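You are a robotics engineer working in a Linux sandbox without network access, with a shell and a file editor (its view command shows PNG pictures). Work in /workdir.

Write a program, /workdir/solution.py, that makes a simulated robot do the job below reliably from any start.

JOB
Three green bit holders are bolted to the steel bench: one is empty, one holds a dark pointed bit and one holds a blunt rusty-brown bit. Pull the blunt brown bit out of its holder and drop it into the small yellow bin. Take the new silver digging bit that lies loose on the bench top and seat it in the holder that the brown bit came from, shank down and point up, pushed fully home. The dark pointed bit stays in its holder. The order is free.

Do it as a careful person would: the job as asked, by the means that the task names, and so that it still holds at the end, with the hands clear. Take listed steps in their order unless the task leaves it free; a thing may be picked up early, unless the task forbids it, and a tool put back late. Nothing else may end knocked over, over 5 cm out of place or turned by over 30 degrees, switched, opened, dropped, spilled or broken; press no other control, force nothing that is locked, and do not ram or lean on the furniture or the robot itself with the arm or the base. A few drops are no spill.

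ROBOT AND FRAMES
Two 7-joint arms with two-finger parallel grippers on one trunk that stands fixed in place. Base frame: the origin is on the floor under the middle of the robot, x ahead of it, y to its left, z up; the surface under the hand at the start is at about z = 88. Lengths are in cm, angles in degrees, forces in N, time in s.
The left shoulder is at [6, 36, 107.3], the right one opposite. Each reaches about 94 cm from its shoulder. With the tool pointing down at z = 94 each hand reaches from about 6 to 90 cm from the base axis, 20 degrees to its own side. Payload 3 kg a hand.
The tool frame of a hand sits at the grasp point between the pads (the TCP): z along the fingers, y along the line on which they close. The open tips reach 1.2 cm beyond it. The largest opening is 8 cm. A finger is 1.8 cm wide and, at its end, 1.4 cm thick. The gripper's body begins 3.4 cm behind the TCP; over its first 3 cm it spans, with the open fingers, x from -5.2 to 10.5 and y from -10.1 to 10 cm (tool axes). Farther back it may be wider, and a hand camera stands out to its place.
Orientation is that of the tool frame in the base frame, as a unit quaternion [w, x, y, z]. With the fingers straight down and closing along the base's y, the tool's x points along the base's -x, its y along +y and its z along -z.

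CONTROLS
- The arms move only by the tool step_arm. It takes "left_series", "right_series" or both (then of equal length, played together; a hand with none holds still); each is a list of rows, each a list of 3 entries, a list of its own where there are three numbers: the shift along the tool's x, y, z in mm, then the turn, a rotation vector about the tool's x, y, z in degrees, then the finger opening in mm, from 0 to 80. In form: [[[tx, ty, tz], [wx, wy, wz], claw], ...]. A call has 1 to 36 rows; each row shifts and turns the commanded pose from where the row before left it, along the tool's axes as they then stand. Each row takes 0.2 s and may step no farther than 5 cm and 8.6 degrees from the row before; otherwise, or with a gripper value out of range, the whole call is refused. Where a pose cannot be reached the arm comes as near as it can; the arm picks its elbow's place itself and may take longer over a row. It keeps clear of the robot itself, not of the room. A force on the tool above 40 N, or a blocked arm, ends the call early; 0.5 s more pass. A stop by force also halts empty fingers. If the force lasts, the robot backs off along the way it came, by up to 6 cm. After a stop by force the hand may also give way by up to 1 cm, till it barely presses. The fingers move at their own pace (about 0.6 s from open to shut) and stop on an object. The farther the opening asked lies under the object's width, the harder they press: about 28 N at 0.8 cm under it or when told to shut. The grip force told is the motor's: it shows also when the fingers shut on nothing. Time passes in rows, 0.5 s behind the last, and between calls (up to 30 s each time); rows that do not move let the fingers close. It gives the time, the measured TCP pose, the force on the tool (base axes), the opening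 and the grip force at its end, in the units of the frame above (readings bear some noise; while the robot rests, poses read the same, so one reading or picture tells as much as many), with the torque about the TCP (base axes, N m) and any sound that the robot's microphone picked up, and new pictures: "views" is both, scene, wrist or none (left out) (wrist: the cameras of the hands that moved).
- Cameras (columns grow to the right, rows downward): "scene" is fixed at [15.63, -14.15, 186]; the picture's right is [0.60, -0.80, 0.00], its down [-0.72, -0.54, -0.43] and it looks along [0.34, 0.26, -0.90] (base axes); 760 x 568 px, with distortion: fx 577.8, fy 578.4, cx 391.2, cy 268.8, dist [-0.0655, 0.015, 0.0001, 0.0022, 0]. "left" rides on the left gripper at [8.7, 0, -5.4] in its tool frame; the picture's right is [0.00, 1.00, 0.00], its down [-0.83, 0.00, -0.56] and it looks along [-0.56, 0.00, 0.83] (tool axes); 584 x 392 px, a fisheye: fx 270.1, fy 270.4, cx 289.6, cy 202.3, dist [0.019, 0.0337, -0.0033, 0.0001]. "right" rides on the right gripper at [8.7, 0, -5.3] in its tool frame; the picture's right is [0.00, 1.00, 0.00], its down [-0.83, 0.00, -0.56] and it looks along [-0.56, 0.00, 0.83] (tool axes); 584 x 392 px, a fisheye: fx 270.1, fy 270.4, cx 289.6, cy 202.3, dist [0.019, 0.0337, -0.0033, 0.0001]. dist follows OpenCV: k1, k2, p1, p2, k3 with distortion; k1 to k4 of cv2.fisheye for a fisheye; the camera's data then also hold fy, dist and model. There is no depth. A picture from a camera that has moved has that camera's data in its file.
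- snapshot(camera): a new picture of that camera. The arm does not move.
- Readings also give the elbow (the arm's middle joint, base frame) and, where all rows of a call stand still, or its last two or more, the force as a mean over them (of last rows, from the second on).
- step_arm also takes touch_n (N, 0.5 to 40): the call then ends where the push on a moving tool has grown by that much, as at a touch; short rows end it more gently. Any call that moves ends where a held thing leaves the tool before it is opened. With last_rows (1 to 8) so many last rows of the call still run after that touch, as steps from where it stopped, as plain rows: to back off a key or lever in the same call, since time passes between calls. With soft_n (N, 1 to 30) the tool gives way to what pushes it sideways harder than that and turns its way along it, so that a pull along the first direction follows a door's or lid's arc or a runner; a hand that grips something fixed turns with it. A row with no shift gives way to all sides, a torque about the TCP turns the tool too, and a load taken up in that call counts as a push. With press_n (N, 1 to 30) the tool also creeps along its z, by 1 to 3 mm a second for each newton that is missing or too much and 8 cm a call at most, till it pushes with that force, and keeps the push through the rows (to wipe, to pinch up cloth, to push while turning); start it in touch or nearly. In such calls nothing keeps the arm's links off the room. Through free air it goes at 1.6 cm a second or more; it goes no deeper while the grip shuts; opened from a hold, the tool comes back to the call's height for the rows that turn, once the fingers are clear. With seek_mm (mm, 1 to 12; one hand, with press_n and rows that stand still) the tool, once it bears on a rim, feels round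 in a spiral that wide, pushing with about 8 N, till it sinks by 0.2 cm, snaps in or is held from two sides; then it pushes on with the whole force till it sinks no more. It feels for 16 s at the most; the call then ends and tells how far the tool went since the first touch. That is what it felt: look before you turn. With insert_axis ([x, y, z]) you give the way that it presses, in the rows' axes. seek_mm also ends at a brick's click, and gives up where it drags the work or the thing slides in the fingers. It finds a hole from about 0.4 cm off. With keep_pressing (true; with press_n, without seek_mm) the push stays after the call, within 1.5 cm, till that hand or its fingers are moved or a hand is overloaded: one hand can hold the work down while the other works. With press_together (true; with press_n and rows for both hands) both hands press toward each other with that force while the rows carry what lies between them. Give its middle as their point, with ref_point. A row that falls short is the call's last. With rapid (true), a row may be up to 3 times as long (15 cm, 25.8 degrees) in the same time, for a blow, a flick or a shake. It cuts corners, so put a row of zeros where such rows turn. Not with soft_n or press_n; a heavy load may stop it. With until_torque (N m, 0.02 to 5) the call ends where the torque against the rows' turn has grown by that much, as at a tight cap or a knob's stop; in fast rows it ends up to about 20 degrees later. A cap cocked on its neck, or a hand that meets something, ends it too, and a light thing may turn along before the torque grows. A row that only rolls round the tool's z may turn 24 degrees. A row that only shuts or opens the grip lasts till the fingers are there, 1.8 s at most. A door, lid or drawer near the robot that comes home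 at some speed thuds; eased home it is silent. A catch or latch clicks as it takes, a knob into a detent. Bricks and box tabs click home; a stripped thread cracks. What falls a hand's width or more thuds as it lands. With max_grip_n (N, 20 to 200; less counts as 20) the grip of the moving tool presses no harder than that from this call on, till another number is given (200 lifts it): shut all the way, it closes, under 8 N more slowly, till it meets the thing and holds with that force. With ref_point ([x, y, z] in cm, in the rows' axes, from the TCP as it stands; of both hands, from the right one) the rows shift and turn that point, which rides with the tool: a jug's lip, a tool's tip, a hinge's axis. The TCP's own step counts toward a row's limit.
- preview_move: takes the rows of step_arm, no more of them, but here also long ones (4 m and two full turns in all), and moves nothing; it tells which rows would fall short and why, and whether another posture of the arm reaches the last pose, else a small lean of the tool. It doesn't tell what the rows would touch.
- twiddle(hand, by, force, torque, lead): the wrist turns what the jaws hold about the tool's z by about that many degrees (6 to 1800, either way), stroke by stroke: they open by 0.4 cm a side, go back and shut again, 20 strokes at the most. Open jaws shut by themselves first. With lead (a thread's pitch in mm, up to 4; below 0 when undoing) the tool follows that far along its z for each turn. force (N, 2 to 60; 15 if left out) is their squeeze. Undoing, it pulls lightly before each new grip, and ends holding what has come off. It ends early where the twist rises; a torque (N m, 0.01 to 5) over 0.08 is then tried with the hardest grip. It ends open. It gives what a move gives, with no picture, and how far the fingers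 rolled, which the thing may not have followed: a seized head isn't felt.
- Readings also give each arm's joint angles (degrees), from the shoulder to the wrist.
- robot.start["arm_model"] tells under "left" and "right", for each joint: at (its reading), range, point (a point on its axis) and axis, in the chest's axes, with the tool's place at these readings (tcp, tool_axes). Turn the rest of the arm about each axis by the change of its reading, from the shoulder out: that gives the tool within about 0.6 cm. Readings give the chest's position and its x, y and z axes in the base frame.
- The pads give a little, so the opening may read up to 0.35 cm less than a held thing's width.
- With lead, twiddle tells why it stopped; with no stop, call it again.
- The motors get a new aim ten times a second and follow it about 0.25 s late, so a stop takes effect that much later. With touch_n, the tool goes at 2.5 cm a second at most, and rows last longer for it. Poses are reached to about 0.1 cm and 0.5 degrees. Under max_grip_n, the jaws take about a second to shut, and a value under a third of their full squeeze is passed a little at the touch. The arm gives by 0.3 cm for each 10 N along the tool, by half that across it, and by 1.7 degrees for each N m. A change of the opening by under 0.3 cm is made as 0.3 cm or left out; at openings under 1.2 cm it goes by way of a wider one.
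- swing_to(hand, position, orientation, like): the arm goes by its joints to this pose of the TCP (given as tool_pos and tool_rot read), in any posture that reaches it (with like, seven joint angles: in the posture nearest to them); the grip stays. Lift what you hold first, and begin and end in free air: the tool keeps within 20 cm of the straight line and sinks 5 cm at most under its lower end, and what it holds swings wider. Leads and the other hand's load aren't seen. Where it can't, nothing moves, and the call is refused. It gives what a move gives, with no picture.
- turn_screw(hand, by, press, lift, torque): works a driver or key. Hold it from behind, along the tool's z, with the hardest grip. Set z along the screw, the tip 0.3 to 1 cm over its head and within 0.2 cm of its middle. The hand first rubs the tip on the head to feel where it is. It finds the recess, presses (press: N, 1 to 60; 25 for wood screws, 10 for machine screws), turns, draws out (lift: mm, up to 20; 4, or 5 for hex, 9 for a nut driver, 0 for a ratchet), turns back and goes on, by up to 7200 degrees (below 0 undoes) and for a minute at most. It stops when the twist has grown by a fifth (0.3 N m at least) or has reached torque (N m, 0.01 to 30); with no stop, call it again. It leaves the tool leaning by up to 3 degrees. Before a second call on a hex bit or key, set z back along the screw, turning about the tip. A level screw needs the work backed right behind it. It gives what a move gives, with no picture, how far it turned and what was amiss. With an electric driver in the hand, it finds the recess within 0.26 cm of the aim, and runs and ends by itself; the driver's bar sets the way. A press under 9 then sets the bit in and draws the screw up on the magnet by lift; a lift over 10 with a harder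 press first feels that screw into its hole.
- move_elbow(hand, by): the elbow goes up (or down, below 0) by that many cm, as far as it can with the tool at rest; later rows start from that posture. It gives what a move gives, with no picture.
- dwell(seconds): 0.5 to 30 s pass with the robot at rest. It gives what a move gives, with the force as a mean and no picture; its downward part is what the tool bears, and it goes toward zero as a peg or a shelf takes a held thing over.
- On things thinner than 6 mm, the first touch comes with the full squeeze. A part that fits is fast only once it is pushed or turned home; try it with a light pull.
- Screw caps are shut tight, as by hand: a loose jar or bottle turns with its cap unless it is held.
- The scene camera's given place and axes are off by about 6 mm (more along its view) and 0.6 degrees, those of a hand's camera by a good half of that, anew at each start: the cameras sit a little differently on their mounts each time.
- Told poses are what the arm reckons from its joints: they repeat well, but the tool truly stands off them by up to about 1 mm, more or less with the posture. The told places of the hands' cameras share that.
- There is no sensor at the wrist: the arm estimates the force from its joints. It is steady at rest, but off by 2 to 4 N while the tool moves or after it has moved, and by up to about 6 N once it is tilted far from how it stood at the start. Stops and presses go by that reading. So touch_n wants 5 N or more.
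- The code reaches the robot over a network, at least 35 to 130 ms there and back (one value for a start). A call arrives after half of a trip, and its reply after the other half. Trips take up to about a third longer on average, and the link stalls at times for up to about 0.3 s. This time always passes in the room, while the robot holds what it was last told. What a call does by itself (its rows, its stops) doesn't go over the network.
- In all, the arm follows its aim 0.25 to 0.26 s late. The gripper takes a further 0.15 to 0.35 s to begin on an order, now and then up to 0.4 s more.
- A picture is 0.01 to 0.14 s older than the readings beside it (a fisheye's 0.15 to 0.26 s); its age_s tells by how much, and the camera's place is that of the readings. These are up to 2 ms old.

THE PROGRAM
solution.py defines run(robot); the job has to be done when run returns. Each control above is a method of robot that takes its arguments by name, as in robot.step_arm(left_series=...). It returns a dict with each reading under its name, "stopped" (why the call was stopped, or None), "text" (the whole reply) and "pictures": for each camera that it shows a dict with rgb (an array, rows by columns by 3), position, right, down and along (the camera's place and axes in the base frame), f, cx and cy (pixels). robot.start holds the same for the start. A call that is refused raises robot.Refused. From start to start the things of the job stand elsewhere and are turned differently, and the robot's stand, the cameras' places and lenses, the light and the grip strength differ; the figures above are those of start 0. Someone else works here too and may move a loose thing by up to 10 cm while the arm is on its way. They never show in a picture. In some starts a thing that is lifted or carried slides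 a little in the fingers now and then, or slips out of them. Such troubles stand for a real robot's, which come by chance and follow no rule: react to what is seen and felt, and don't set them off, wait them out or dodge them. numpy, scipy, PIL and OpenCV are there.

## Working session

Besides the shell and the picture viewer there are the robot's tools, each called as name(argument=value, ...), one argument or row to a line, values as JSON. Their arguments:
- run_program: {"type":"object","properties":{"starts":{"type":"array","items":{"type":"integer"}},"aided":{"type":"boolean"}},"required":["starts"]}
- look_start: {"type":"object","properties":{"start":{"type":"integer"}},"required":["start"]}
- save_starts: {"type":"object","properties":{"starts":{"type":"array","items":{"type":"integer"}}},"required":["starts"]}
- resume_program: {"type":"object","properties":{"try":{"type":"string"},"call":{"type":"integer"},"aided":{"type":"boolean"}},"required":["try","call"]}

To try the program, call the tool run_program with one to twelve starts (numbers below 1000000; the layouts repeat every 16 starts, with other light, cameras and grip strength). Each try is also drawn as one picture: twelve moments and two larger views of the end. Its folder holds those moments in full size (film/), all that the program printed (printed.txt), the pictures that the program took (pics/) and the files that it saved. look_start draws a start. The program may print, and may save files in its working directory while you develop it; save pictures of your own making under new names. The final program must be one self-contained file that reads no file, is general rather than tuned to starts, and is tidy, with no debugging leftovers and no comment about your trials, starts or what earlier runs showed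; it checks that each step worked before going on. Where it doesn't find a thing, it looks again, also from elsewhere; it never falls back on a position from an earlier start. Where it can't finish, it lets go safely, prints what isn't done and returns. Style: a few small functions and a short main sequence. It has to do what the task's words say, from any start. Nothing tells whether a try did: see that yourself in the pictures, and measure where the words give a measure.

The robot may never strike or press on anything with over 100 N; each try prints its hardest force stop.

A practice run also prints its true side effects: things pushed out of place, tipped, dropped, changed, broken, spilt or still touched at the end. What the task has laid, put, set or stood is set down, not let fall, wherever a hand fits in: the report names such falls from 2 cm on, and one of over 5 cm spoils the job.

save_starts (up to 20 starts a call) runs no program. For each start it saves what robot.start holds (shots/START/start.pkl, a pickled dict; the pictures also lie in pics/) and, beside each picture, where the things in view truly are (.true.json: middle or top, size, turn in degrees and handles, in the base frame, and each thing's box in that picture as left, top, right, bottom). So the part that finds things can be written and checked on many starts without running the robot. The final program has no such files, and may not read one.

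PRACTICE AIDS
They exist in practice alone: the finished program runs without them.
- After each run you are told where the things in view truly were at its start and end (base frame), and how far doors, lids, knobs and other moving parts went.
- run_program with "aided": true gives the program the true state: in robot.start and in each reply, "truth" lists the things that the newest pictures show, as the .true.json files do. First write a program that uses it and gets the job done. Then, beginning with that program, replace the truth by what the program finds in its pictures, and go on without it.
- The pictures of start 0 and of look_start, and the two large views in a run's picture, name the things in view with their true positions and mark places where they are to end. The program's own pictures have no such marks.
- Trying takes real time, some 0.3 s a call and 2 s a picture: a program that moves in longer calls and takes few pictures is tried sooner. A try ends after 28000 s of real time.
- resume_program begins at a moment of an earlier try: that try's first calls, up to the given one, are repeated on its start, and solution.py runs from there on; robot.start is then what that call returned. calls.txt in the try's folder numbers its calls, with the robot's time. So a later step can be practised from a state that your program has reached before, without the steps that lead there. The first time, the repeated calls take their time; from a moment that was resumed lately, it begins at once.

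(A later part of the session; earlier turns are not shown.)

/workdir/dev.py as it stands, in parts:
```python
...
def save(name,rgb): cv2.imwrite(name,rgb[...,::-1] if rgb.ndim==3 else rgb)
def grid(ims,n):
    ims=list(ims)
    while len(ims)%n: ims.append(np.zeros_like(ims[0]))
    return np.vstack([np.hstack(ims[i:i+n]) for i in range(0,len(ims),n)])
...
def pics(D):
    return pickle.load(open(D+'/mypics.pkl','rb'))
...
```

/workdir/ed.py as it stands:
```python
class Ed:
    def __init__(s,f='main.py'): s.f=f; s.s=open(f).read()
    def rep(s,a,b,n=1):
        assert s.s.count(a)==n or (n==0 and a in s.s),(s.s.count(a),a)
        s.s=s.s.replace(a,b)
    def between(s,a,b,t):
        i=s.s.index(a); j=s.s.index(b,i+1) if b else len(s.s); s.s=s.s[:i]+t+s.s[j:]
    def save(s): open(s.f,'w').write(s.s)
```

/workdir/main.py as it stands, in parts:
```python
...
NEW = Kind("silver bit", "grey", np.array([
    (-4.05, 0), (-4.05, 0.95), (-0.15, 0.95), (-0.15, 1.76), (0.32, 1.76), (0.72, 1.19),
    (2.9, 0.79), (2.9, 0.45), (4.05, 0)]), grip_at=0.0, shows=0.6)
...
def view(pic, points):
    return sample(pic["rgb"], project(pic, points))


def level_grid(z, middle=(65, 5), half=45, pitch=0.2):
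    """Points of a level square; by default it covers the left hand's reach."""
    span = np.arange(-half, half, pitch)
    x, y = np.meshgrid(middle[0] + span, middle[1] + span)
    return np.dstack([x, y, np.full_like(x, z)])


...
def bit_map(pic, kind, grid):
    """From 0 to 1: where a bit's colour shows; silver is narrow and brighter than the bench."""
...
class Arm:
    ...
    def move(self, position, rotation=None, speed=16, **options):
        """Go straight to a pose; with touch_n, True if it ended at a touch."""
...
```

resume_program(
  try="013_start24",
  call=92,
  aided=true,
)

```text
start 24: the program ran to its end; ended at 200 s after 20 calls; force stops 0; side effects: none; picture: runs/014_start24/film.png
truly, at the start (base frame, cm): first bit holder middle [33.0, 7.0, 90.4], turned 90.0 degrees; blunt digging bit middle [33.0, 7.0, 92.4], turned 90.0 degrees; swarf bin middle [76.9, 4.3, 91.7], turned 157.0 degrees; new digging bit middle [54.0, -13.9, 89.6], turned -180.0 degrees; rivet press crank middle [45.0, -26.9, 110.3], turned to 0.0 degrees (shut 0.0, open 1130.0); third tooth nut middle [52.0, 22.0, 94.0], turned to 45.0 degrees (shut -1080.0, open 60.0); second tooth nut middle [52.0, 10.0, 94.0], turned to 45.0 degrees (shut -1080.0, open 60.0); rivet press ram middle [45.0, -32.0, 98.0], slid to 0.0 (shut 0.0, open 2.6); joining pin middle [71.0, -20.0, 90.9], slid to 0.0 (shut 0.0, open 1.0); new spark plug middle [58.0, 40.0, 90.8], turned 90.0 degrees; joining link middle [71.0, -20.0, 89.8], turned 90.0 degrees; part-worn digging bit middle [33.0, 15.5, 93.0], turned 90.0 degrees; first tooth nut middle [52.0, -2.0, 94.0], turned to 45.0 degrees (shut -1080.0, open 60.0); hub bearing middle [69.0, -38.0, 93.3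], slid to 0.0 (shut 0.0, open 1.5); idler hub middle [69.0, -38.0, 90.2], turned 90.0 degrees; headed boom pin middle [34.0, -10.0, 95.7], slid to 0.0 (shut 0.0, open 1.2)
truly, at the end (base frame, cm): first bit holder middle [33.0, 7.0, 90.4], turned 90.0 degrees; blunt digging bit middle [75.6, 4.8, 90.0], turned 60.0 degrees; swarf bin middle [76.6, 4.5, 91.7], turned 157.0 degrees; new digging bit middle [33.0, 7.0, 93.3], turned 90.0 degrees; part-worn digging bit middle [33.0, 15.5, 93.0], turned 90.0 degrees; headed boom pin middle [34.0, -10.0, 95.7], slid to 0.0 (shut 0.0, open 1.2); second tooth nut middle [52.0, 10.0, 94.0], turned to 45.0 degrees (shut -1080.0, open 60.0); first tooth nut middle [52.0, -2.0, 94.0], turned to 45.0 degrees (shut -1080.0, open 60.0); third tooth nut middle [52.0, 22.0, 94.0], turned to 45.0 degrees (shut -1080.0, open 60.0); arbor press lever middle [44.4, -58.2, 134.4], turned to -0.0 degrees (shut 0.0, open 110.0); rivet press crank middle [45.0, -26.9, 110.3], turned to 0.0 degrees (shut 0.0, open 1130.0); rivet press ram middle [45.0, -32.0, 98.0], slid to 0.0 (shut 0.0, open 2.6); arbor press ram middle [52.0, -64.0, 114.2], slid to -0.0 (shut 0.0, open 7.0); new spark plug middle [58.0, 40.0, 90.8], turned 90.0 degrees
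truly, parts that move: rivet press crank turns from 0 (shut) to 1130 (open) degrees: 0 at the start, 0 to 0 on the way, 0 at the end; third tooth nut turns from -1080 (shut) to 60 (open) degrees: 45 at the start, 45 to 45 on the way, 45 at the end; second tooth nut turns from -1080 (shut) to 60 (open) degrees: 45 at the start, 45 to 45 on the way, 45 at the end; rivet press ram slides from 0 (shut) to 26 (open) mm: 0 at the start, 0 to 0 on the way, 0 at the end; joining pin slides from 0 (shut) to 10 (open) mm: 0 at the start, 0 to 0 on the way, 0 at the end; first tooth nut turns from -1080 (shut) to 60 (open) degrees: 45 at the start, 45 to 45 on the way, 45 at the end; hub bearing slides from 0 (shut) to 15 (open) mm: 0 at the start, 0 to 0 on the way, 0 at the end; headed boom pin slides from 0 (shut) to 12 (open) mm: 0 at the start, 0 to 0 on the way, 0 at the end
```

```bash
cd /workdir && d=$(ls -d runs/* | tail -1); echo $d; sed 's/ q \[[^]]*\]/ /' $d/log.txt | grep -v "step l [0-9]* {} " | cut -c1-130
```

```text
runs/014_start24
174.3   step l 34 {'touch_n': 31} [33.0, 6.93, 95.84] F [-3.9, -0.2, 10.6] w 2.46  stopped in row 28 (left hand): the force on the
189.6   step l 34 {'touch_n': 31} [33.16, 7.02, 96.15] F [-3.2, 1.3, 8.7] w 2.61  stopped in row 26 (left hand): the force on the 
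196.0   pic 0 left
200.0   pic 1 left
200.0 fit_standing Bit([32.95  7.05 93.18] [ 0. -0.  1.] 0.49) ([33.0, 7.0, 93.3], 90.0, 0)
200.0 press_home None ([33.0, 7.0, 93.3], 90.0, 0)
```

```bash
cd /workdir && python - <<'E'
from ed import Ed
e=Ed()
e.rep('''touch_n=31)
        arm.move(on_collar + 2 * Z, speed=4)
''','''touch_n=36 if again else 31)
''')
e.save()
E
sed -n '/set_down None/,$p' runs/013_start21/log.txt | grep -v "^[0-9.]*   step.*\] $" | cut -c1-150 | head -16; echo; sed -n '/DROP/,$p' runs/013_start27/log.txt | grep -v "^[0-9.]*   step.*\] $" | cut -c1-150 | head -16|tail -11
cat > t7.py <<'E'
import dev,sys,re,cv2
from main import *
ims=[]
for r,key,t in (('013_start21','set_down None',(66.6,18.6,89.8)),('013_start27','DROP',(52.4,-17.1,89.7)),('013_start26','DROP',(69.4,-34.9,89.7))):
    D='runs/'+r; P=dev.pics(D); L=open(D+'/log.txt').read(); L=L[L.index(key):]
    i=int(re.findall(r'pic (\d+) scene',L)[0])
    g=level_grid(t[2],t,10)
    for row in (0,1):
      ims+=[cv2.resize(np.uint8(view(p,level_grid(t[2],t,10,.1))) if row==0 else np.uint8(255*bit_map(p,NEW,g))[...,None].repeat(3,2),(200,200)) for p in P[i:i+6]]
dev.save('v/a.png',dev.grid(ims,6))
E
python t7.py
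```

```text
235.2 set_down None
240.8   pic 26 left
244.8   pic 27 left
244.8 fit_standing None ([66.6, 18.6, 89.8], 123.0, 79)
244.8 fit_loose None ([66.6, 18.6, 89.8], 123.0, 79)
256.4   pic 28 scene
256.4 newcomers [Bit([64.71 17.67 90.5 ] [0. 0. 1.] 0.78), Bit([52.86 -8.66 90.5 ] [0. 0. 1.] 0.78)]
256.4 lying_guesses [Bit([ 23.8 -23.4  89.6] [-0.17  0.98  0.  ] 0.74), Bit([26.  13.4 89.6] [0. 1. 0.] 0.77), Bit([65.8 18.4 89.6] [0.64 0.77 0.  ] 0
264.8   pic 29 left
264.8 lying_guesses [Bit([67.  18.8 89.6] [0.64 0.77 0.  ] 0.84)]
277.2   pic 30 left
284.1   pic 31 left
284.1 fit_loose None ([66.6, 18.6, 89.8], 123.0, 79)
296.9   pic 32 left
296.9 lying_guesses []
310.3   pic 33 left

141.0 fit_loose None ([52.4, -17.1, 89.7], -177.0, 109)
153.3   pic 16 scene
153.3 newcomers []
153.3 lying_guesses [Bit([ 25.6 -39.4  89.6] [-0. -1.  0.] 0.75), Bit([26.4 -4.4 89.6] [-0.17  0.98  0.  ] 0.72), Bit([26.4 15.4 89.6] [-0. -1.  0.] 0
162.7   pic 17 left
162.7 lying_guesses [Bit([ 24.8 -30.2  89.6] [-0.17 -0.98  0.  ] 0.73), Bit([20.4  7.  89.6] [0.98 0.17 0.  ] 0.72), Bit([20.6  7.  89.6] [0.98 0.17 0
166.8   pic 18 left
166.8 lying_guesses [Bit([ 70.  -31.   89.6] [0.94 0.34 0.  ] 0.73), Bit([ 20.  -28.6  89.6] [-0. -1.  0.] 0.77), Bit([40.4 16.  89.6] [-0.5   0.87  0
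171.0   pic 19 left
171.0 lying_guesses []
175.2   pic 20 left
```

View /workdir/v/a.png

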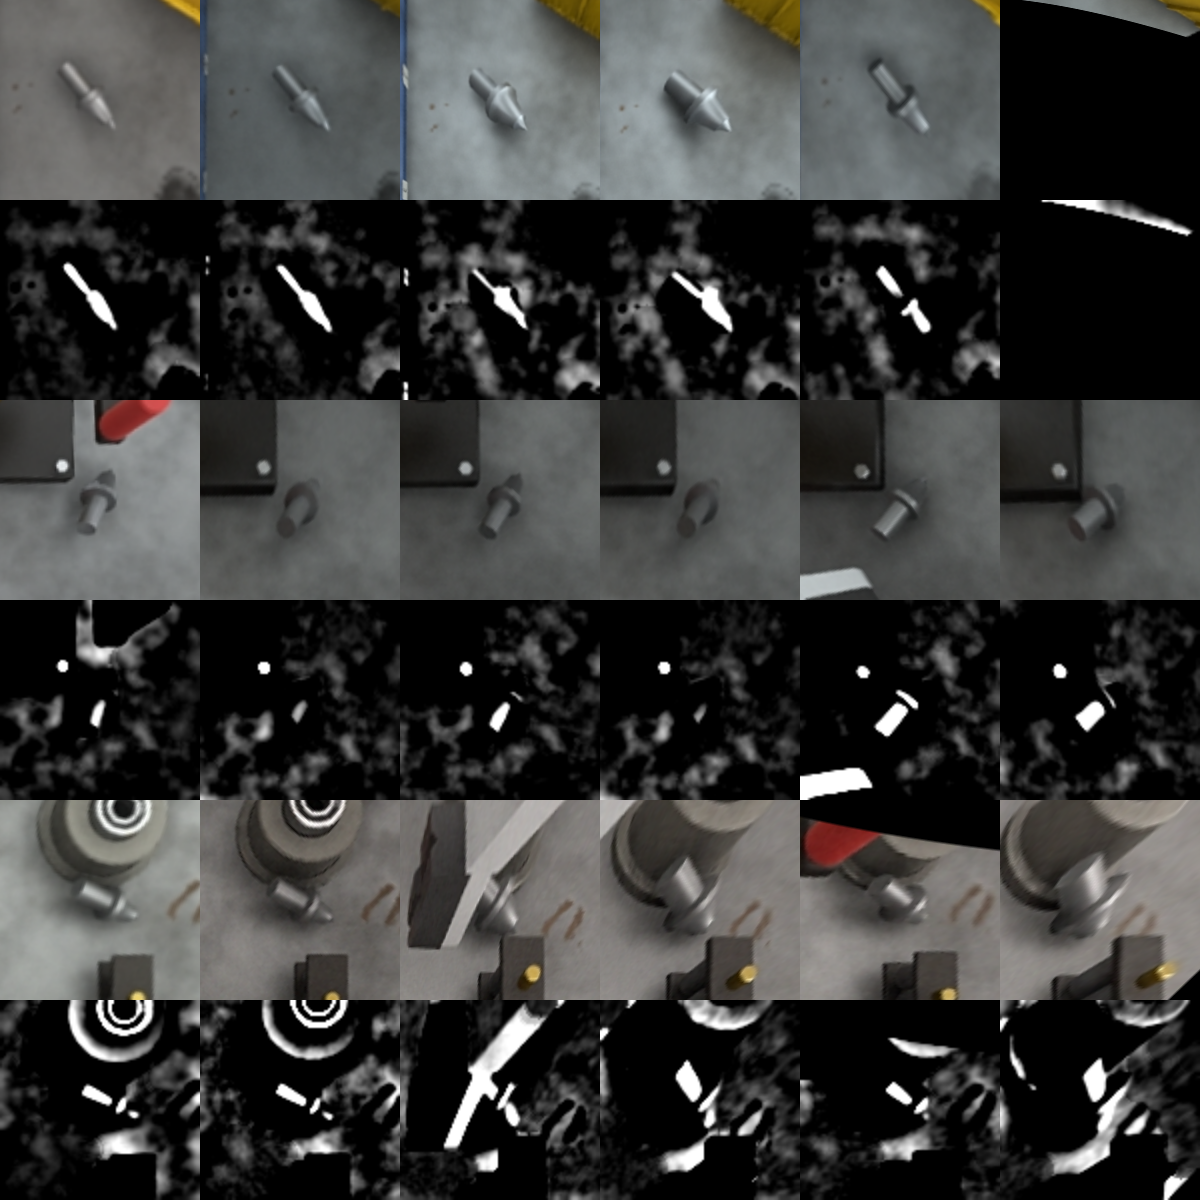

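```bash
cd /workdir && cp main.py main_v4.py && cat main.py hook.py > solution.py
```

```text
(no output)
```

run_program(
  starts=[2001,13002,24003,35004,46005,57006,68007,79008,180009,291010,402011,513012],
)

```text
start 2001: the program ran to its end; ended at 199 s after 110 calls; force stops 0; side effects: none; picture: runs/015_start2001/film.png
truly, at the start (base frame, cm): first bit holder middle [33.0, 2.0, 90.4], turned 90.0 degrees; blunt digging bit middle [33.0, 2.0, 92.4], turned 90.0 degrees; swarf bin middle [79.6, 3.0, 91.7], turned 48.0 degrees; new digging bit middle [54.0, -18.9, 89.6], turned -180.0 degrees; rivet press crank middle [45.0, -31.9, 110.3], turned to 0.0 degrees (shut 0.0, open 1130.0); rivet press ram middle [45.0, -37.0, 98.0], slid to 0.0 (shut 0.0, open 2.6); third tooth nut middle [52.0, 17.0, 94.0], turned to 45.0 degrees (shut -1080.0, open 60.0); second tooth nut middle [52.0, 5.0, 94.0], turned to 45.0 degrees (shut -1080.0, open 60.0); first tooth nut middle [52.0, -7.0, 94.0], turned to 45.0 degrees (shut -1080.0, open 60.0); headed boom pin middle [34.0, -15.0, 95.7], slid to 0.0 (shut 0.0, open 1.2); joining pin middle [71.0, -25.0, 90.9], slid to 0.0 (shut 0.0, open 1.0); part-worn digging bit middle [33.0, 10.5, 93.0], turned 90.0 degrees; joining link middle [71.0, -25.0, 89.8], turned 90.0 degrees; new spark plug middle [58.0, 35.0, 90.8], turned 90.0 degrees; hub bearing middle [69.0, -43.0, 93.3], slid to 0.0 (shut 0.0, open 1.5); arbor press lever middle [44.4, -63.2, 134.4], turned to -0.0 degrees (shut 0.0, open 110.0)
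truly, at the end (base frame, cm): first bit holder middle [33.0, 2.0, 90.4], turned 90.0 degrees; blunt digging bit middle [75.4, 2.7, 89.9], turned 19.0 degrees; swarf bin middle [79.3, 3.3, 91.7], turned 48.0 degrees; new digging bit middle [33.0, 2.0, 93.3], turned 90.0 degrees; rivet press crank middle [45.0, -31.9, 110.3], turned to 0.0 degrees (shut 0.0, open 1130.0); arbor press lever middle [44.4, -63.2, 134.4], turned to -0.0 degrees (shut 0.0, open 110.0); rivet press ram middle [45.0, -37.0, 98.0], slid to 0.0 (shut 0.0, open 2.6); sooty spark plug middle [46.0, 68.0, 117.3], turned 90.0 degrees; headed boom pin middle [34.0, -15.0, 95.7], slid to 0.0 (shut 0.0, open 1.2)
truly, parts that move: rivet press crank turns from 0 (shut) to 1130 (open) degrees: 0 at the start, 0 to 0 on the way, 0 at the end; rivet press ram slides from 0 (shut) to 26 (open) mm: 0 at the start, 0 to 0 on the way, 0 at the end; third tooth nut turns from -1080 (shut) to 60 (open) degrees: 45 at the start, 45 to 45 on the way, 45 at the end; second tooth nut turns from -1080 (shut) to 60 (open) degrees: 45 at the start, 45 to 45 on the way, 45 at the end; first tooth nut turns from -1080 (shut) to 60 (open) degrees: 45 at the start, 45 to 45 on the way, 45 at the end; headed boom pin slides from 0 (shut) to 12 (open) mm: 0 at the start, 0 to 0 on the way, 0 at the end; joining pin slides from 0 (shut) to 10 (open) mm: 0 at the start, 0 to 0 on the way, 0 at the end; hub bearing slides from 0 (shut) to 15 (open) mm: 0 at the start, 0 to 0 on the way, 0 at the end
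Done.

start 13002: the program ran to its end; ended at 203 s after 113 calls; force stops 0; side effects: none; picture: runs/015_start13002/film.png
truly, at the start (base frame, cm): first bit holder middle [33.0, 2.0, 90.4], turned 90.0 degrees; blunt digging bit middle [33.0, 2.0, 92.4], turned 90.0 degrees; swarf bin middle [76.5, 3.7, 91.7], turned 15.0 degrees; new digging bit middle [54.0, -18.9, 89.6], turned -180.0 degrees; rivet press crank middle [45.0, -31.9, 110.3], turned to 0.0 degrees (shut 0.0, open 1130.0); third tooth nut middle [52.0, 17.0, 94.0], turned to 45.0 degrees (shut -1080.0, open 60.0); second tooth nut middle [52.0, 5.0, 94.0], turned to 45.0 degrees (shut -1080.0, open 60.0); rivet press ram middle [45.0, -37.0, 98.0], slid to 0.0 (shut 0.0, open 2.6); part-worn digging bit middle [33.0, 10.5, 93.0], turned 90.0 degrees; new spark plug middle [58.0, 35.0, 90.8], turned 90.0 degrees; first tooth nut middle [52.0, -7.0, 94.0], turned to 45.0 degrees (shut -1080.0, open 60.0); headed boom pin middle [34.0, -15.0, 95.7], slid to 0.0 (shut 0.0, open 1.2); joining pin middle [71.0, -25.0, 90.9], slid to 0.0 (shut 0.0, open 1.0); joining link middle [71.0, -25.0, 89.8], turned 90.0 degrees; new oil filter middle [71.0, 42.0, 92.4], turned 90.0 degrees; hub bearing middle [69.0, -43.0, 93.3], slid to 0.0 (shut 0.0, open 1.5)
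truly, at the end (base frame, cm): first bit holder middle [33.0, 2.0, 90.4], turned 90.0 degrees; blunt digging bit middle [76.8, 3.8, 91.6], turned 65.0 degrees; swarf bin middle [76.5, 3.7, 91.7], turned 15.0 degrees; new digging bit middle [33.0, 2.0, 93.3], turned 90.0 degrees; rivet press crank middle [45.0, -31.9, 110.3], turned to 0.0 degrees (shut 0.0, open 1130.0); arbor press lever middle [44.4, -63.2, 134.4], turned to -0.0 degrees (shut 0.0, open 110.0); sooty spark plug middle [46.0, 68.0, 117.3], turned 90.0 degrees; headed boom pin middle [34.0, -15.0, 95.7], slid to 0.0 (shut 0.0, open 1.2)
truly, parts that move: rivet press crank turns from 0 (shut) to 1130 (open) degrees: 0 at the start, 0 to 0 on the way, 0 at the end; third tooth nut turns from -1080 (shut) to 60 (open) degrees: 45 at the start, 45 to 45 on the way, 45 at the end; second tooth nut turns from -1080 (shut) to 60 (open) degrees: 45 at the start, 45 to 45 on the way, 45 at the end; rivet press ram slides from 0 (shut) to 26 (open) mm: 0 at the start, 0 to 0 on the way, 0 at the end; first tooth nut turns from -1080 (shut) to 60 (open) degrees: 45 at the start, 45 to 45 on the way, 45 at the end; headed boom pin slides from 0 (shut) to 12 (open) mm: 0 at the start, 0 to 0 on the way, 0 at the end; joining pin slides from 0 (shut) to 10 (open) mm: 0 at the start, 0 to 0 on the way, 0 at the end; hub bearing slides from 0 (shut) to 15 (open) mm: 0 at the start, 0 to 0 on the way, 0 at the end
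Done.

start 24003: the program ran to its end; ended at 206 s after 110 calls; force stops 0; side effects: none; picture: runs/015_start24003/film.png
truly, at the start (base frame, cm): first bit holder middle [38.0, 7.0, 90.4], turned 90.0 degrees; blunt digging bit middle [38.0, 7.0, 92.4], turned 90.0 degrees; swarf bin middle [81.8, -4.4, 91.7], turned 162.0 degrees; new digging bit middle [59.0, -13.9, 89.6], turned -180.0 degrees; rivet press crank middle [50.0, -26.9, 110.3], turned to 0.0 degrees (shut 0.0, open 1130.0); rivet press ram middle [50.0, -32.0, 98.0], slid to 0.0 (shut 0.0, open 2.6); third tooth nut middle [57.0, 22.0, 94.0], turned to 45.0 degrees (shut -1080.0, open 60.0); part-worn digging bit middle [38.0, 15.5, 93.0], turned 90.0 degrees; second tooth nut middle [57.0, 10.0, 94.0], turned to 45.0 degrees (shut -1080.0, open 60.0); headed boom pin middle [39.0, -10.0, 95.7], slid to 0.0 (shut 0.0, open 1.2); first tooth nut middle [57.0, -2.0, 94.0], turned to 45.0 degrees (shut -1080.0, open 60.0); joining pin middle [76.0, -20.0, 90.9], slid to 0.0 (shut 0.0, open 1.0); joining link middle [76.0, -20.0, 89.8], turned 90.0 degrees; hub bearing middle [74.0, -38.0, 93.3], slid to 0.0 (shut 0.0, open 1.5); new spark plug middle [63.0, 40.0, 90.8], turned 90.0 degrees; idler hub middle [74.0, -38.0, 90.2], turned 90.0 degrees
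truly, at the end (base frame, cm): first bit holder middle [38.0, 7.0, 90.4], turned 90.0 degrees; blunt digging bit middle [80.4, -1.5, 90.0], turned 77.0 degrees; swarf bin middle [81.2, -4.2, 91.7], turned 163.0 degrees; new digging bit middle [38.1, 7.0, 93.3], turned 90.0 degrees; arbor press lever middle [49.4, -58.2, 134.4], turned to -0.0 degrees (shut 0.0, open 110.0); rivet press crank middle [50.0, -26.9, 110.3], turned to 0.0 degrees (shut 0.0, open 1130.0); arbor press ram middle [57.0, -64.0, 114.2], slid to -0.0 (shut 0.0, open 7.0)
truly, parts that move: rivet press crank turns from 0 (shut) to 1130 (open) degrees: 0 at the start, 0 to 0 on the way, 0 at the end; rivet press ram slides from 0 (shut) to 26 (open) mm: 0 at the start, 0 to 0 on the way, 0 at the end; third tooth nut turns from -1080 (shut) to 60 (open) degrees: 45 at the start, 45 to 45 on the way, 45 at the end; second tooth nut turns from -1080 (shut) to 60 (open) degrees: 45 at the start, 45 to 45 on the way, 45 at the end; headed boom pin slides from 0 (shut) to 12 (open) mm: 0 at the start, 0 to 0 on the way, 0 at the end; first tooth nut turns from -1080 (shut) to 60 (open) degrees: 45 at the start, 45 to 45 on the way, 45 at the end; joining pin slides from 0 (shut) to 10 (open) mm: 0 at the start, 0 to 0 on the way, 0 at the end; hub bearing slides from 0 (shut) to 15 (open) mm: 0 at the start, 0 to 0 on the way, 0 at the end
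Done.

start 35004: the program ran to its end; ended at 205 s after 110 calls; force stops 0; side effects: none; picture: runs/015_start35004/film.png
truly, at the start (base frame, cm): first bit holder middle [38.0, 7.0, 90.4], turned 90.0 degrees; blunt digging bit middle [38.0, 7.0, 92.4], turned 90.0 degrees; swarf bin middle [80.2, 5.8, 91.7], turned -68.0 degrees; new digging bit middle [59.0, -13.9, 89.6], turned -180.0 degrees; rivet press crank middle [50.0, -26.9, 110.3], turned to 0.0 degrees (shut 0.0, open 1130.0); third tooth nut middle [57.0, 22.0, 94.0], turned to 45.0 degrees (shut -1080.0, open 60.0); rivet press ram middle [50.0, -32.0, 98.0], slid to 0.0 (shut 0.0, open 2.6); headed boom pin middle [39.0, -10.0, 95.7], slid to 0.0 (shut 0.0, open 1.2); first tooth nut middle [57.0, -2.0, 94.0], turned to 45.0 degrees (shut -1080.0, open 60.0); new spark plug middle [63.0, 40.0, 90.8], turned 90.0 degrees; second tooth nut middle [57.0, 10.0, 94.0], turned to 45.0 degrees (shut -1080.0, open 60.0); new oil filter middle [76.0, 47.0, 92.4], turned 90.0 degrees; joining pin middle [76.0, -20.0, 90.9], slid to 0.0 (shut 0.0, open 1.0); part-worn digging bit middle [38.0, 15.5, 93.0], turned 90.0 degrees; used oil filter middle [60.0, 62.5, 98.9], turned 90.0 degrees; joining link middle [76.0, -20.0, 89.8], turned 90.0 degrees
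truly, at the end (base frame, cm): first bit holder middle [38.0, 7.0, 90.4], turned 90.0 degrees; blunt digging bit middle [77.3, 4.5, 89.9], turned -88.0 degrees; swarf bin middle [80.1, 6.0, 91.7], turned -68.0 degrees; new digging bit middle [38.0, 7.0, 93.3], turned 90.0 degrees; arbor press lever middle [49.4, -58.2, 134.4], turned to -0.0 degrees (shut 0.0, open 110.0); rivet press crank middle [50.0, -26.9, 110.3], turned to 0.0 degrees (shut 0.0, open 1130.0); arbor press ram middle [57.0, -64.0, 114.2], slid to -0.0 (shut 0.0, open 7.0)
truly, parts that move: rivet press crank turns from 0 (shut) to 1130 (open) degrees: 0 at the start, 0 to 0 on the way, 0 at the end; third tooth nut turns from -1080 (shut) to 60 (open) degrees: 45 at the start, 45 to 45 on the way, 45 at the end; rivet press ram slides from 0 (shut) to 26 (open) mm: 0 at the start, 0 to 0 on the way, 0 at the end; headed boom pin slides from 0 (shut) to 12 (open) mm: 0 at the start, 0 to 0 on the way, 0 at the end; first tooth nut turns from -1080 (shut) to 60 (open) degrees: 45 at the start, 45 to 45 on the way, 45 at the end; second tooth nut turns from -1080 (shut) to 60 (open) degrees: 45 at the start, 45 to 45 on the way, 45 at the end; joining pin slides from 0 (shut) to 10 (open) mm: 0 at the start, 0 to 0 on the way, 0 at the end; arbor press lever turns from 0 (shut) to 110 (open) degrees: -0 at the start, -0 to -0 on the way, -0 at the end
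Done.

start 46005: the program ran to its end; ended at 202 s after 110 calls; force stops 0; side effects: none; picture: runs/015_start46005/film.png
truly, at the start (base frame, cm): first bit holder middle [33.0, 12.0, 90.4], turned 90.0 degrees; blunt digging bit middle [33.0, 12.0, 92.4], turned 90.0 degrees; swarf bin middle [79.0, 4.7, 91.7], turned -57.0 degrees; new digging bit middle [54.0, -8.9, 89.6], turned -180.0 degrees; rivet press crank middle [45.0, -21.9, 110.3], turned to 0.0 degrees (shut 0.0, open 1130.0); rivet press ram middle [45.0, -27.0, 98.0], slid to 0.0 (shut 0.0, open 2.6); third tooth nut middle [52.0, 27.0, 94.0], turned to 45.0 degrees (shut -1080.0, open 60.0); headed boom pin middle [34.0, -5.0, 95.7], slid to 0.0 (shut 0.0, open 1.2); first tooth nut middle [52.0, 3.0, 94.0], turned to 45.0 degrees (shut -1080.0, open 60.0); second tooth nut middle [52.0, 15.0, 94.0], turned to 45.0 degrees (shut -1080.0, open 60.0); joining pin middle [71.0, -15.0, 90.9], slid to 0.0 (shut 0.0, open 1.0); new spark plug middle [58.0, 45.0, 90.8], turned 90.0 degrees; part-worn digging bit middle [33.0, 20.5, 93.0], turned 90.0 degrees; joining link middle [71.0, -15.0, 89.8], turned 90.0 degrees; hub bearing middle [69.0, -33.0, 93.3], slid to 0.0 (shut 0.0, open 1.5); arbor press lever middle [44.4, -53.2, 134.4], turned to -0.0 degrees (shut 0.0, open 110.0)
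truly, at the end (base frame, cm): first bit holder middle [33.0, 12.0, 90.4], turned 90.0 degrees; blunt digging bit middle [76.7, 1.9, 89.9], turned -108.0 degrees; swarf bin middle [78.8, 4.9, 91.7], turned -58.0 degrees; new digging bit middle [33.0, 12.0, 93.3], turned 90.0 degrees; arbor press lever middle [44.4, -53.2, 134.4], turned to -0.0 degrees (shut 0.0, open 110.0); rivet press crank middle [45.0, -21.9, 110.3], turned to 0.0 degrees (shut 0.0, open 1130.0); arbor press ram middle [52.0, -59.0, 114.2], slid to -0.0 (shut 0.0, open 7.0); rivet press ram middle [45.0, -27.0, 98.0], slid to 0.0 (shut 0.0, open 2.6); part-worn digging bit middle [33.0, 20.5, 93.0], turned 90.0 degrees
truly, parts that move: rivet press crank turns from 0 (shut) to 1130 (open) degrees: 0 at the start, 0 to 0 on the way, 0 at the end; rivet press ram slides from 0 (shut) to 26 (open) mm: 0 at the start, 0 to 0 on the way, 0 at the end; third tooth nut turns from -1080 (shut) to 60 (open) degrees: 45 at the start, 45 to 45 on the way, 45 at the end; headed boom pin slides from 0 (shut) to 12 (open) mm: 0 at the start, 0 to 0 on the way, 0 at the end; first tooth nut turns from -1080 (shut) to 60 (open) degrees: 45 at the start, 45 to 45 on the way, 45 at the end; second tooth nut turns from -1080 (shut) to 60 (open) degrees: 45 at the start, 45 to 45 on the way, 45 at the end; joining pin slides from 0 (shut) to 10 (open) mm: 0 at the start, 0 to 0 on the way, 0 at the end; hub bearing slides from 0 (shut) to 15 (open) mm: 0 at the start, 0 to 0 on the way, 0 at the end
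Done.

start 57006: the program ran to its end; ended at 217 s after 113 calls; force stops 0; side effects: none; picture: runs/015_start57006/film.png
truly, at the start (base frame, cm): first bit holder middle [43.0, 7.0, 90.4], turned 90.0 degrees; blunt digging bit middle [43.0, 7.0, 92.4], turned 90.0 degrees; swarf bin middle [87.2, -5.8, 91.7], turned -71.0 degrees; new digging bit middle [64.0, -13.9, 89.6], turned -180.0 degrees; rivet press crank middle [55.0, -26.9, 110.3], turned to 0.0 degrees (shut 0.0, open 1130.0); third tooth nut middle [62.0, 22.0, 94.0], turned to 45.0 degrees (shut -1080.0, open 60.0); second tooth nut middle [62.0, 10.0, 94.0], turned to 45.0 degrees (shut -1080.0, open 60.0); part-worn digging bit middle [43.0, 15.5, 93.0], turned 90.0 degrees; new spark plug middle [68.0, 40.0, 90.8], turned 90.0 degrees; headed boom pin middle [44.0, -10.0, 95.7], slid to 0.0 (shut 0.0, open 1.2); first tooth nut middle [62.0, -2.0, 94.0], turned to 45.0 degrees (shut -1080.0, open 60.0); arbor press lever middle [54.4, -58.2, 134.4], turned to -0.0 degrees (shut 0.0, open 110.0); new oil filter middle [81.0, 47.0, 92.4], turned 90.0 degrees; used oil filter middle [65.0, 62.5, 98.9], turned 90.0 degrees
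truly, at the end (base frame, cm): first bit holder middle [43.0, 7.0, 90.4], turned 90.0 degrees; blunt digging bit middle [87.2, -5.5, 89.9], turned 63.0 degrees; swarf bin middle [87.2, -5.8, 91.7], turned -71.0 degrees; new digging bit middle [43.0, 7.0, 93.3], turned 90.0 degrees; arbor press lever middle [54.4, -58.2, 134.4], turned to -0.0 degrees (shut 0.0, open 110.0); rivet press crank middle [55.0, -26.9, 110.3], turned to 0.0 degrees (shut 0.0, open 1130.0)
truly, parts that move: rivet press crank turns from 0 (shut) to 1130 (open) degrees: 0 at the start, 0 to 0 on the way, 0 at the end; third tooth nut turns from -1080 (shut) to 60 (open) degrees: 45 at the start, 45 to 45 on the way, 45 at the end; second tooth nut turns from -1080 (shut) to 60 (open) degrees: 45 at the start, 45 to 45 on the way, 45 at the end; headed boom pin slides from 0 (shut) to 12 (open) mm: 0 at the start, 0 to 0 on the way, 0 at the end; first tooth nut turns from -1080 (shut) to 60 (open) degrees: 45 at the start, 45 to 45 on the way, 45 at the end; arbor press lever turns from 0 (shut) to 110 (open) degrees: -0 at the start, -0 to -0 on the way, -0 at the end; rivet press ram slides from 0 (shut) to 26 (open) mm: 0 at the start, 0 to 0 on the way, 0 at the end; joining pin slides from 0 (shut) to 10 (open) mm: 0 at the start, 0 to 0 on the way, 0 at the end
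Done.

start 68007: the program ran to its end; ended at 198 s after 110 calls; force stops 0; side effects: none; picture: runs/015_start68007/film.png
truly, at the start (base frame, cm): first bit holder middle [38.0, 7.0, 90.4], turned 90.0 degrees; blunt digging bit middle [38.0, 7.0, 92.4], turned 90.0 degrees; swarf bin middle [83.5, 15.9, 91.7], turned -100.0 degrees; new digging bit middle [59.0, -13.9, 89.6], turned -180.0 degrees; rivet press crank middle [50.0, -26.9, 110.3], turned to 0.0 degrees (shut 0.0, open 1130.0); third tooth nut middle [57.0, 22.0, 94.0], turned to 45.0 degrees (shut -1080.0, open 60.0); part-worn digging bit middle [38.0, 15.5, 93.0], turned 90.0 degrees; second tooth nut middle [57.0, 10.0, 94.0], turned to 45.0 degrees (shut -1080.0, open 60.0); rivet press ram middle [50.0, -32.0, 98.0], slid to 0.0 (shut 0.0, open 2.6); new spark plug middle [63.0, 40.0, 90.8], turned 90.0 degrees; joining pin middle [76.0, -20.0, 90.9], slid to 0.0 (shut 0.0, open 1.0); hub bearing middle [74.0, -38.0, 93.3], slid to 0.0 (shut 0.0, open 1.5); joining link middle [76.0, -20.0, 89.8], turned 90.0 degrees; first tooth nut middle [57.0, -2.0, 94.0], turned to 45.0 degrees (shut -1080.0, open 60.0); idler hub middle [74.0, -38.0, 90.2], turned 90.0 degrees; arbor press lever middle [49.4, -58.2, 134.4], turned to -0.0 degrees (shut 0.0, open 110.0)
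truly, at the end (base frame, cm): first bit holder middle [38.0, 7.0, 90.4], turned 90.0 degrees; blunt digging bit middle [82.0, 16.4, 89.9], turned 77.0 degrees; swarf bin middle [83.5, 15.9, 91.7], turned -100.0 degrees; new digging bit middle [38.0, 7.0, 93.3], turned 90.0 degrees; arbor press lever middle [49.4, -58.2, 134.4], turned to -0.0 degrees (shut 0.0, open 110.0); rivet press crank middle [50.0, -26.9, 110.3], turned to 0.0 degrees (shut 0.0, open 1130.0); arbor press ram middle [57.0, -64.0, 114.2], slid to -0.0 (shut 0.0, open 7.0)
truly, parts that move: rivet press crank turns from 0 (shut) to 1130 (open) degrees: 0 at the start, 0 to 0 on the way, 0 at the end; third tooth nut turns from -1080 (shut) to 60 (open) degrees: 45 at the start, 45 to 45 on the way, 45 at the end; second tooth nut turns from -1080 (shut) to 60 (open) degrees: 45 at the start, 45 to 45 on the way, 45 at the end; rivet press ram slides from 0 (shut) to 26 (open) mm: 0 at the start, 0 to 0 on the way, 0 at the end; joining pin slides from 0 (shut) to 10 (open) mm: 0 at the start, 0 to 0 on the way, 0 at the end; hub bearing slides from 0 (shut) to 15 (open) mm: 0 at the start, 0 to 0 on the way, 0 at the end; first tooth nut turns from -1080 (shut) to 60 (open) degrees: 45 at the start, 45 to 45 on the way, 45 at the end; arbor press lever turns from 0 (shut) to 110 (open) degrees: -0 at the start, -0 to -0 on the way, -0 at the end
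Done.

start 79008: the program ran to its end; ended at 201 s after 110 calls; force stops 0; side effects: none; picture: runs/015_start79008/film.png
truly, at the start (base frame, cm): first bit holder middle [33.0, 7.0, 90.4], turned 90.0 degrees; blunt digging bit middle [33.0, 7.0, 92.4], turned 90.0 degrees; swarf bin middle [64.7, 21.2, 91.7], turned 171.0 degrees; new digging bit middle [54.0, -13.9, 89.6], turned -180.0 degrees; rivet press crank middle [45.0, -26.9, 110.3], turned to 0.0 degrees (shut 0.0, open 1130.0); rivet press ram middle [45.0, -32.0, 98.0], slid to 0.0 (shut 0.0, open 2.6); joining pin middle [71.0, -20.0, 90.9], slid to 0.0 (shut 0.0, open 1.0); joining link middle [71.0, -20.0, 89.8], turned 90.0 degrees; hub bearing middle [69.0, -38.0, 93.3], slid to 0.0 (shut 0.0, open 1.5); idler hub middle [69.0, -38.0, 90.2], turned 90.0 degrees; first tooth nut middle [52.0, -2.0, 94.0], turned to 45.0 degrees (shut -1080.0, open 60.0); third tooth nut middle [52.0, 22.0, 94.0], turned to 45.0 degrees (shut -1080.0, open 60.0); new spark plug middle [58.0, 40.0, 90.8], turned 90.0 degrees; used oil filter middle [55.0, 62.5, 98.9], turned 90.0 degrees; headed boom pin middle [34.0, -10.0, 95.7], slid to 0.0 (shut 0.0, open 1.2); new oil filter middle [71.0, 47.0, 92.4], turned 90.0 degrees
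truly, at the end (base frame, cm): first bit holder middle [33.0, 7.0, 90.4], turned 90.0 degrees; blunt digging bit middle [64.1, 20.6, 91.6], turned 76.0 degrees; swarf bin middle [64.7, 21.2, 91.7], turned 171.0 degrees; new digging bit middle [33.0, 7.0, 93.3], turned 89.0 degrees; arbor press lever middle [44.4, -58.2, 134.4], turned to -0.0 degrees (shut 0.0, open 110.0); rivet press crank middle [45.0, -26.9, 110.3], turned to 0.0 degrees (shut 0.0, open 1130.0); rivet press ram middle [45.0, -32.0, 98.0], slid to 0.0 (shut 0.0, open 2.6); arbor press ram middle [52.0, -64.0, 114.2], slid to -0.0 (shut 0.0, open 7.0)
truly, parts that move: rivet press crank turns from 0 (shut) to 1130 (open) degrees: 0 at the start, 0 to 0 on the way, 0 at the end; rivet press ram slides from 0 (shut) to 26 (open) mm: 0 at the start, 0 to 0 on the way, 0 at the end; joining pin slides from 0 (shut) to 10 (open) mm: 0 at the start, 0 to 0 on the way, 0 at the end; hub bearing slides from 0 (shut) to 15 (open) mm: 0 at the start, 0 to 0 on the way, 0 at the end; first tooth nut turns from -1080 (shut) to 60 (open) degrees: 45 at the start, 45 to 45 on the way, 45 at the end; third tooth nut turns from -1080 (shut) to 60 (open) degrees: 45 at the start, 45 to 45 on the way, 45 at the end; headed boom pin slides from 0 (shut) to 12 (open) mm: 0 at the start, 0 to 0 on the way, 0 at the end; bench engine starter handle slides from 0 (shut) to 600 (open) mm: -0 at the start, -0 to -0 on the way, -0 at the end
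Done.

start 180009: the program ran to its end; ended at 209 s after 110 calls; force stops 0; side effects: none; picture: runs/015_start180009/film.png
truly, at the start (base frame, cm): first bit holder middle [33.0, 7.0, 90.4], turned 90.0 degrees; blunt digging bit middle [33.0, 7.0, 92.4], turned 90.0 degrees; swarf bin middle [69.2, 11.6, 91.7], turned 116.0 degrees; new digging bit middle [54.0, -13.9, 89.6], turned -180.0 degrees; rivet press crank middle [45.0, -26.9, 110.3], turned to 0.0 degrees (shut 0.0, open 1130.0); rivet press ram middle [45.0, -32.0, 98.0], slid to 0.0 (shut 0.0, open 2.6); first tooth nut middle [52.0, -2.0, 94.0], turned to 45.0 degrees (shut -1080.0, open 60.0); headed boom pin middle [34.0, -10.0, 95.7], slid to 0.0 (shut 0.0, open 1.2); third tooth nut middle [52.0, 22.0, 94.0], turned to 45.0 degrees (shut -1080.0, open 60.0); new spark plug middle [58.0, 40.0, 90.8], turned 90.0 degrees; joining pin middle [71.0, -20.0, 90.9], slid to 0.0 (shut 0.0, open 1.0); new oil filter middle [71.0, 47.0, 92.4], turned 90.0 degrees; joining link middle [71.0, -20.0, 89.8], turned 90.0 degrees; second tooth nut middle [52.0, 10.0, 94.0], turned to 45.0 degrees (shut -1080.0, open 60.0); used oil filter middle [55.0, 62.5, 98.9], turned 90.0 degrees; hub bearing middle [69.0, -38.0, 93.3], slid to 0.0 (shut 0.0, open 1.5)
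truly, at the end (base frame, cm): first bit holder middle [33.0, 7.0, 90.4], turned 90.0 degrees; blunt digging bit middle [68.7, 11.7, 91.6], turned 68.0 degrees; swarf bin middle [69.2, 11.6, 91.7], turned 116.0 degrees; new digging bit middle [33.0, 7.0, 93.3], turned 90.0 degrees; arbor press lever middle [44.4, -58.2, 134.4], turned to -0.0 degrees (shut 0.0, open 110.0); rivet press crank middle [45.0, -26.9, 110.3], turned to 0.0 degrees (shut 0.0, open 1130.0); rivet press ram middle [45.0, -32.0, 98.0], slid to 0.0 (shut 0.0, open 2.6); arbor press ram middle [52.0, -64.0, 114.2], slid to -0.0 (shut 0.0, open 7.0)
truly, parts that move: rivet press crank turns from 0 (shut) to 1130 (open) degrees: 0 at the start, 0 to 0 on the way, 0 at the end; rivet press ram slides from 0 (shut) to 26 (open) mm: 0 at the start, 0 to 0 on the way, 0 at the end; first tooth nut turns from -1080 (shut) to 60 (open) degrees: 45 at the start, 45 to 45 on the way, 45 at the end; headed boom pin slides from 0 (shut) to 12 (open) mm: 0 at the start, 0 to 0 on the way, 0 at the end; third tooth nut turns from -1080 (shut) to 60 (open) degrees: 45 at the start, 45 to 45 on the way, 45 at the end; joining pin slides from 0 (shut) to 10 (open) mm: 0 at the start, 0 to 0 on the way, 0 at the end; second tooth nut turns from -1080 (shut) to 60 (open) degrees: 45 at the start, 45 to 45 on the way, 45 at the end; hub bearing slides from 0 (shut) to 15 (open) mm: 0 at the start, 0 to 0 on the way, 0 at the end
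Done.

start 291010: the program ran to its end; ended at 655 s after 285 calls; force stops 0; side effects: none; picture: runs/015_start291010/film.png
truly, at the start (base frame, cm): first bit holder middle [33.0, 12.0, 90.4], turned 90.0 degrees; blunt digging bit middle [33.0, 12.0, 92.4], turned 90.0 degrees; swarf bin middle [73.1, 26.0, 91.7], turned -142.0 degrees; new digging bit middle [54.0, -8.9, 89.6], turned -180.0 degrees; rivet press crank middle [45.0, -21.9, 110.3], turned to 0.0 degrees (shut 0.0, open 1130.0); rivet press ram middle [45.0, -27.0, 98.0], slid to 0.0 (shut 0.0, open 2.6); third tooth nut middle [52.0, 27.0, 94.0], turned to 45.0 degrees (shut -1080.0, open 60.0); headed boom pin middle [34.0, -5.0, 95.7], slid to 0.0 (shut 0.0, open 1.2); part-worn digging bit middle [33.0, 20.5, 93.0], turned 90.0 degrees; first tooth nut middle [52.0, 3.0, 94.0], turned to 45.0 degrees (shut -1080.0, open 60.0); second tooth nut middle [52.0, 15.0, 94.0], turned to 45.0 degrees (shut -1080.0, open 60.0); arbor press lever middle [44.4, -53.2, 134.4], turned to -0.0 degrees (shut 0.0, open 110.0); new spark plug middle [58.0, 45.0, 90.8], turned 90.0 degrees; joining pin middle [71.0, -15.0, 90.9], slid to 0.0 (shut 0.0, open 1.0); joining link middle [71.0, -15.0, 89.8], turned 90.0 degrees
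truly, at the end (base frame, cm): first bit holder middle [33.0, 12.0, 90.4], turned 90.0 degrees; blunt digging bit middle [73.6, 25.1, 91.6], turned 82.0 degrees; swarf bin middle [73.1, 26.0, 91.7], turned -142.0 degrees; new digging bit middle [68.3, 5.0, 89.6], turned 154.0 degrees; arbor press lever middle [44.4, -53.2, 134.4], turned to -0.0 degrees (shut 0.0, open 110.0); rivet press crank middle [45.0, -21.9, 110.3], turned to 0.0 degrees (shut 0.0, open 1130.0); arbor press ram middle [52.0, -59.0, 114.2], slid to -0.0 (shut 0.0, open 7.0); rivet press ram middle [45.0, -27.0, 98.0], slid to 0.0 (shut 0.0, open 2.6); part-worn digging bit middle [33.0, 20.5, 93.0], turned 90.0 degrees
truly, parts that move: rivet press crank turns from 0 (shut) to 1130 (open) degrees: 0 at the start, 0 to 0 on the way, 0 at the end; rivet press ram slides from 0 (shut) to 26 (open) mm: 0 at the start, 0 to 0 on the way, 0 at the end; third tooth nut turns from -1080 (shut) to 60 (open) degrees: 45 at the start, 45 to 45 on the way, 45 at the end; headed boom pin slides from 0 (shut) to 12 (open) mm: 0 at the start, 0 to 0 on the way, 0 at the end; first tooth nut turns from -1080 (shut) to 60 (open) degrees: 45 at the start, 45 to 45 on the way, 45 at the end; second tooth nut turns from -1080 (shut) to 60 (open) degrees: 45 at the start, 45 to 45 on the way, 45 at the end; arbor press lever turns from 0 (shut) to 110 (open) degrees: -0 at the start, -0 to -0 on the way, -0 at the end; joining pin slides from 0 (shut) to 10 (open) mm: 0 at the start, 0 to 0 on the way, 0 at the end
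Trying again: the silver bit needs another grip.
Trying again: the silver bit was not found.
Trying again: a place is out of reach.
Trying again: a place is out of reach.
Trying again: a place is out of reach.
Stopped: a place is out of reach. Not done: standing the silver bit in the holder, pushing the silver bit home.

start 402011: the program ran to its end; ended at 204 s after 110 calls; force stops 0; side effects: none; picture: runs/015_start402011/film.png
truly, at the start (base frame, cm): first bit holder middle [33.0, 12.0, 90.4], turned 90.0 degrees; blunt digging bit middle [33.0, 12.0, 92.4], turned 90.0 degrees; swarf bin middle [69.6, 18.0, 91.7], turned 76.0 degrees; new digging bit middle [54.0, -8.9, 89.6], turned -180.0 degrees; rivet press crank middle [45.0, -21.9, 110.3], turned to 0.0 degrees (shut 0.0, open 1130.0); third tooth nut middle [52.0, 27.0, 94.0], turned to 45.0 degrees (shut -1080.0, open 60.0); new spark plug middle [58.0, 45.0, 90.8], turned 90.0 degrees; second tooth nut middle [52.0, 15.0, 94.0], turned to 45.0 degrees (shut -1080.0, open 60.0); first tooth nut middle [52.0, 3.0, 94.0], turned to 45.0 degrees (shut -1080.0, open 60.0); new oil filter middle [71.0, 52.0, 92.4], turned 90.0 degrees; rivet press ram middle [45.0, -27.0, 98.0], slid to 0.0 (shut 0.0, open 2.6); headed boom pin middle [34.0, -5.0, 95.7], slid to 0.0 (shut 0.0, open 1.2); joining pin middle [71.0, -15.0, 90.9], slid to 0.0 (shut 0.0, open 1.0); part-worn digging bit middle [33.0, 20.5, 93.0], turned 90.0 degrees; joining link middle [71.0, -15.0, 89.8], turned 90.0 degrees; used oil filter middle [55.0, 67.5, 98.9], turned 90.0 degrees
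truly, at the end (base frame, cm): first bit holder middle [33.0, 12.0, 90.4], turned 90.0 degrees; blunt digging bit middle [69.2, 18.2, 91.6], turned 75.0 degrees; swarf bin middle [69.6, 18.0, 91.7], turned 76.0 degrees; new digging bit middle [33.0, 12.0, 93.3], turned 90.0 degrees; arbor press lever middle [44.4, -53.2, 134.4], turned to -0.0 degrees (shut 0.0, open 110.0); rivet press crank middle [45.0, -21.9, 110.3], turned to 0.0 degrees (shut 0.0, open 1130.0); arbor press ram middle [52.0, -59.0, 114.2], slid to -0.0 (shut 0.0, open 7.0); rivet press ram middle [45.0, -27.0, 98.0], slid to 0.0 (shut 0.0, open 2.6); part-worn digging bit middle [33.0, 20.5, 93.0], turned 90.0 degrees
truly, parts that move: rivet press crank turns from 0 (shut) to 1130 (open) degrees: 0 at the start, 0 to 0 on the way, 0 at the end; third tooth nut turns from -1080 (shut) to 60 (open) degrees: 45 at the start, 45 to 45 on the way, 45 at the end; second tooth nut turns from -1080 (shut) to 60 (open) degrees: 45 at the start, 45 to 45 on the way, 45 at the end; first tooth nut turns from -1080 (shut) to 60 (open) degrees: 45 at the start, 45 to 45 on the way, 45 at the end; rivet press ram slides from 0 (shut) to 26 (open) mm: 0 at the start, 0 to 0 on the way, 0 at the end; headed boom pin slides from 0 (shut) to 12 (open) mm: 0 at the start, 0 to 0 on the way, 0 at the end; joining pin slides from 0 (shut) to 10 (open) mm: 0 at the start, 0 to 0 on the way, 0 at the end; bench engine starter handle slides from 0 (shut) to 600 (open) mm: -0 at the start, -0 to -0 on the way, -0 at the end
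Done.

start 513012: the program ran to its end; ended at 200 s after 110 calls; force stops 0; side effects: none; picture: runs/015_start513012/film.png
truly, at the start (base frame, cm): first bit holder middle [33.0, 7.0, 90.4], turned 90.0 degrees; blunt digging bit middle [33.0, 7.0, 92.4], turned 90.0 degrees; swarf bin middle [68.0, -2.1, 91.7], turned 165.0 degrees; new digging bit middle [54.0, -13.9, 89.6], turned -180.0 degrees; rivet press crank middle [45.0, -26.9, 110.3], turned to 0.0 degrees (shut 0.0, open 1130.0); third tooth nut middle [52.0, 22.0, 94.0], turned to 45.0 degrees (shut -1080.0, open 60.0); rivet press ram middle [45.0, -32.0, 98.0], slid to 0.0 (shut 0.0, open 2.6); second tooth nut middle [52.0, 10.0, 94.0], turned to 45.0 degrees (shut -1080.0, open 60.0); first tooth nut middle [52.0, -2.0, 94.0], turned to 45.0 degrees (shut -1080.0, open 60.0); new spark plug middle [58.0, 40.0, 90.8], turned 90.0 degrees; joining pin middle [71.0, -20.0, 90.9], slid to 0.0 (shut 0.0, open 1.0); joining link middle [71.0, -20.0, 89.8], turned 90.0 degrees; headed boom pin middle [34.0, -10.0, 95.7], slid to 0.0 (shut 0.0, open 1.2); part-worn digging bit middle [33.0, 15.5, 93.0], turned 90.0 degrees; hub bearing middle [69.0, -38.0, 93.3], slid to 0.0 (shut 0.0, open 1.5); new oil filter middle [71.0, 47.0, 92.4], turned 90.0 degrees
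truly, at the end (base frame, cm): first bit holder middle [33.0, 7.0, 90.4], turned 90.0 degrees; blunt digging bit middle [67.6, -2.9, 91.6], turned 58.0 degrees; swarf bin middle [68.0, -2.1, 91.7], turned 165.0 degrees; new digging bit middle [33.0, 7.0, 93.3], turned 90.0 degrees; arbor press lever middle [44.4, -58.2, 134.4], turned to -0.0 degrees (shut 0.0, open 110.0); rivet press crank middle [45.0, -26.9, 110.3], turned to 0.0 degrees (shut 0.0, open 1130.0); arbor press ram middle [52.0, -64.0, 114.2], slid to -0.0 (shut 0.0, open 7.0)
truly, parts that move: rivet press crank turns from 0 (shut) to 1130 (open) degrees: 0 at the start, 0 to 0 on the way, 0 at the end; third tooth nut turns from -1080 (shut) to 60 (open) degrees: 45 at the start, 45 to 45 on the way, 45 at the end; rivet press ram slides from 0 (shut) to 26 (open) mm: 0 at the start, 0 to 0 on the way, 0 at the end; second tooth nut turns from -1080 (shut) to 60 (open) degrees: 45 at the start, 45 to 45 on the way, 45 at the end; first tooth nut turns from -1080 (shut) to 60 (open) degrees: 45 at the start, 45 to 45 on the way, 45 at the end; joining pin slides from 0 (shut) to 10 (open) mm: 0 at the start, 0 to 0 on the way, 0 at the end; headed boom pin slides from 0 (shut) to 12 (open) mm: 0 at the start, 0 to 0 on the way, 0 at the end; hub bearing slides from 0 (shut) to 15 (open) mm: 0 at the start, 0 to 0 on the way, 0 at the end
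Done.
```

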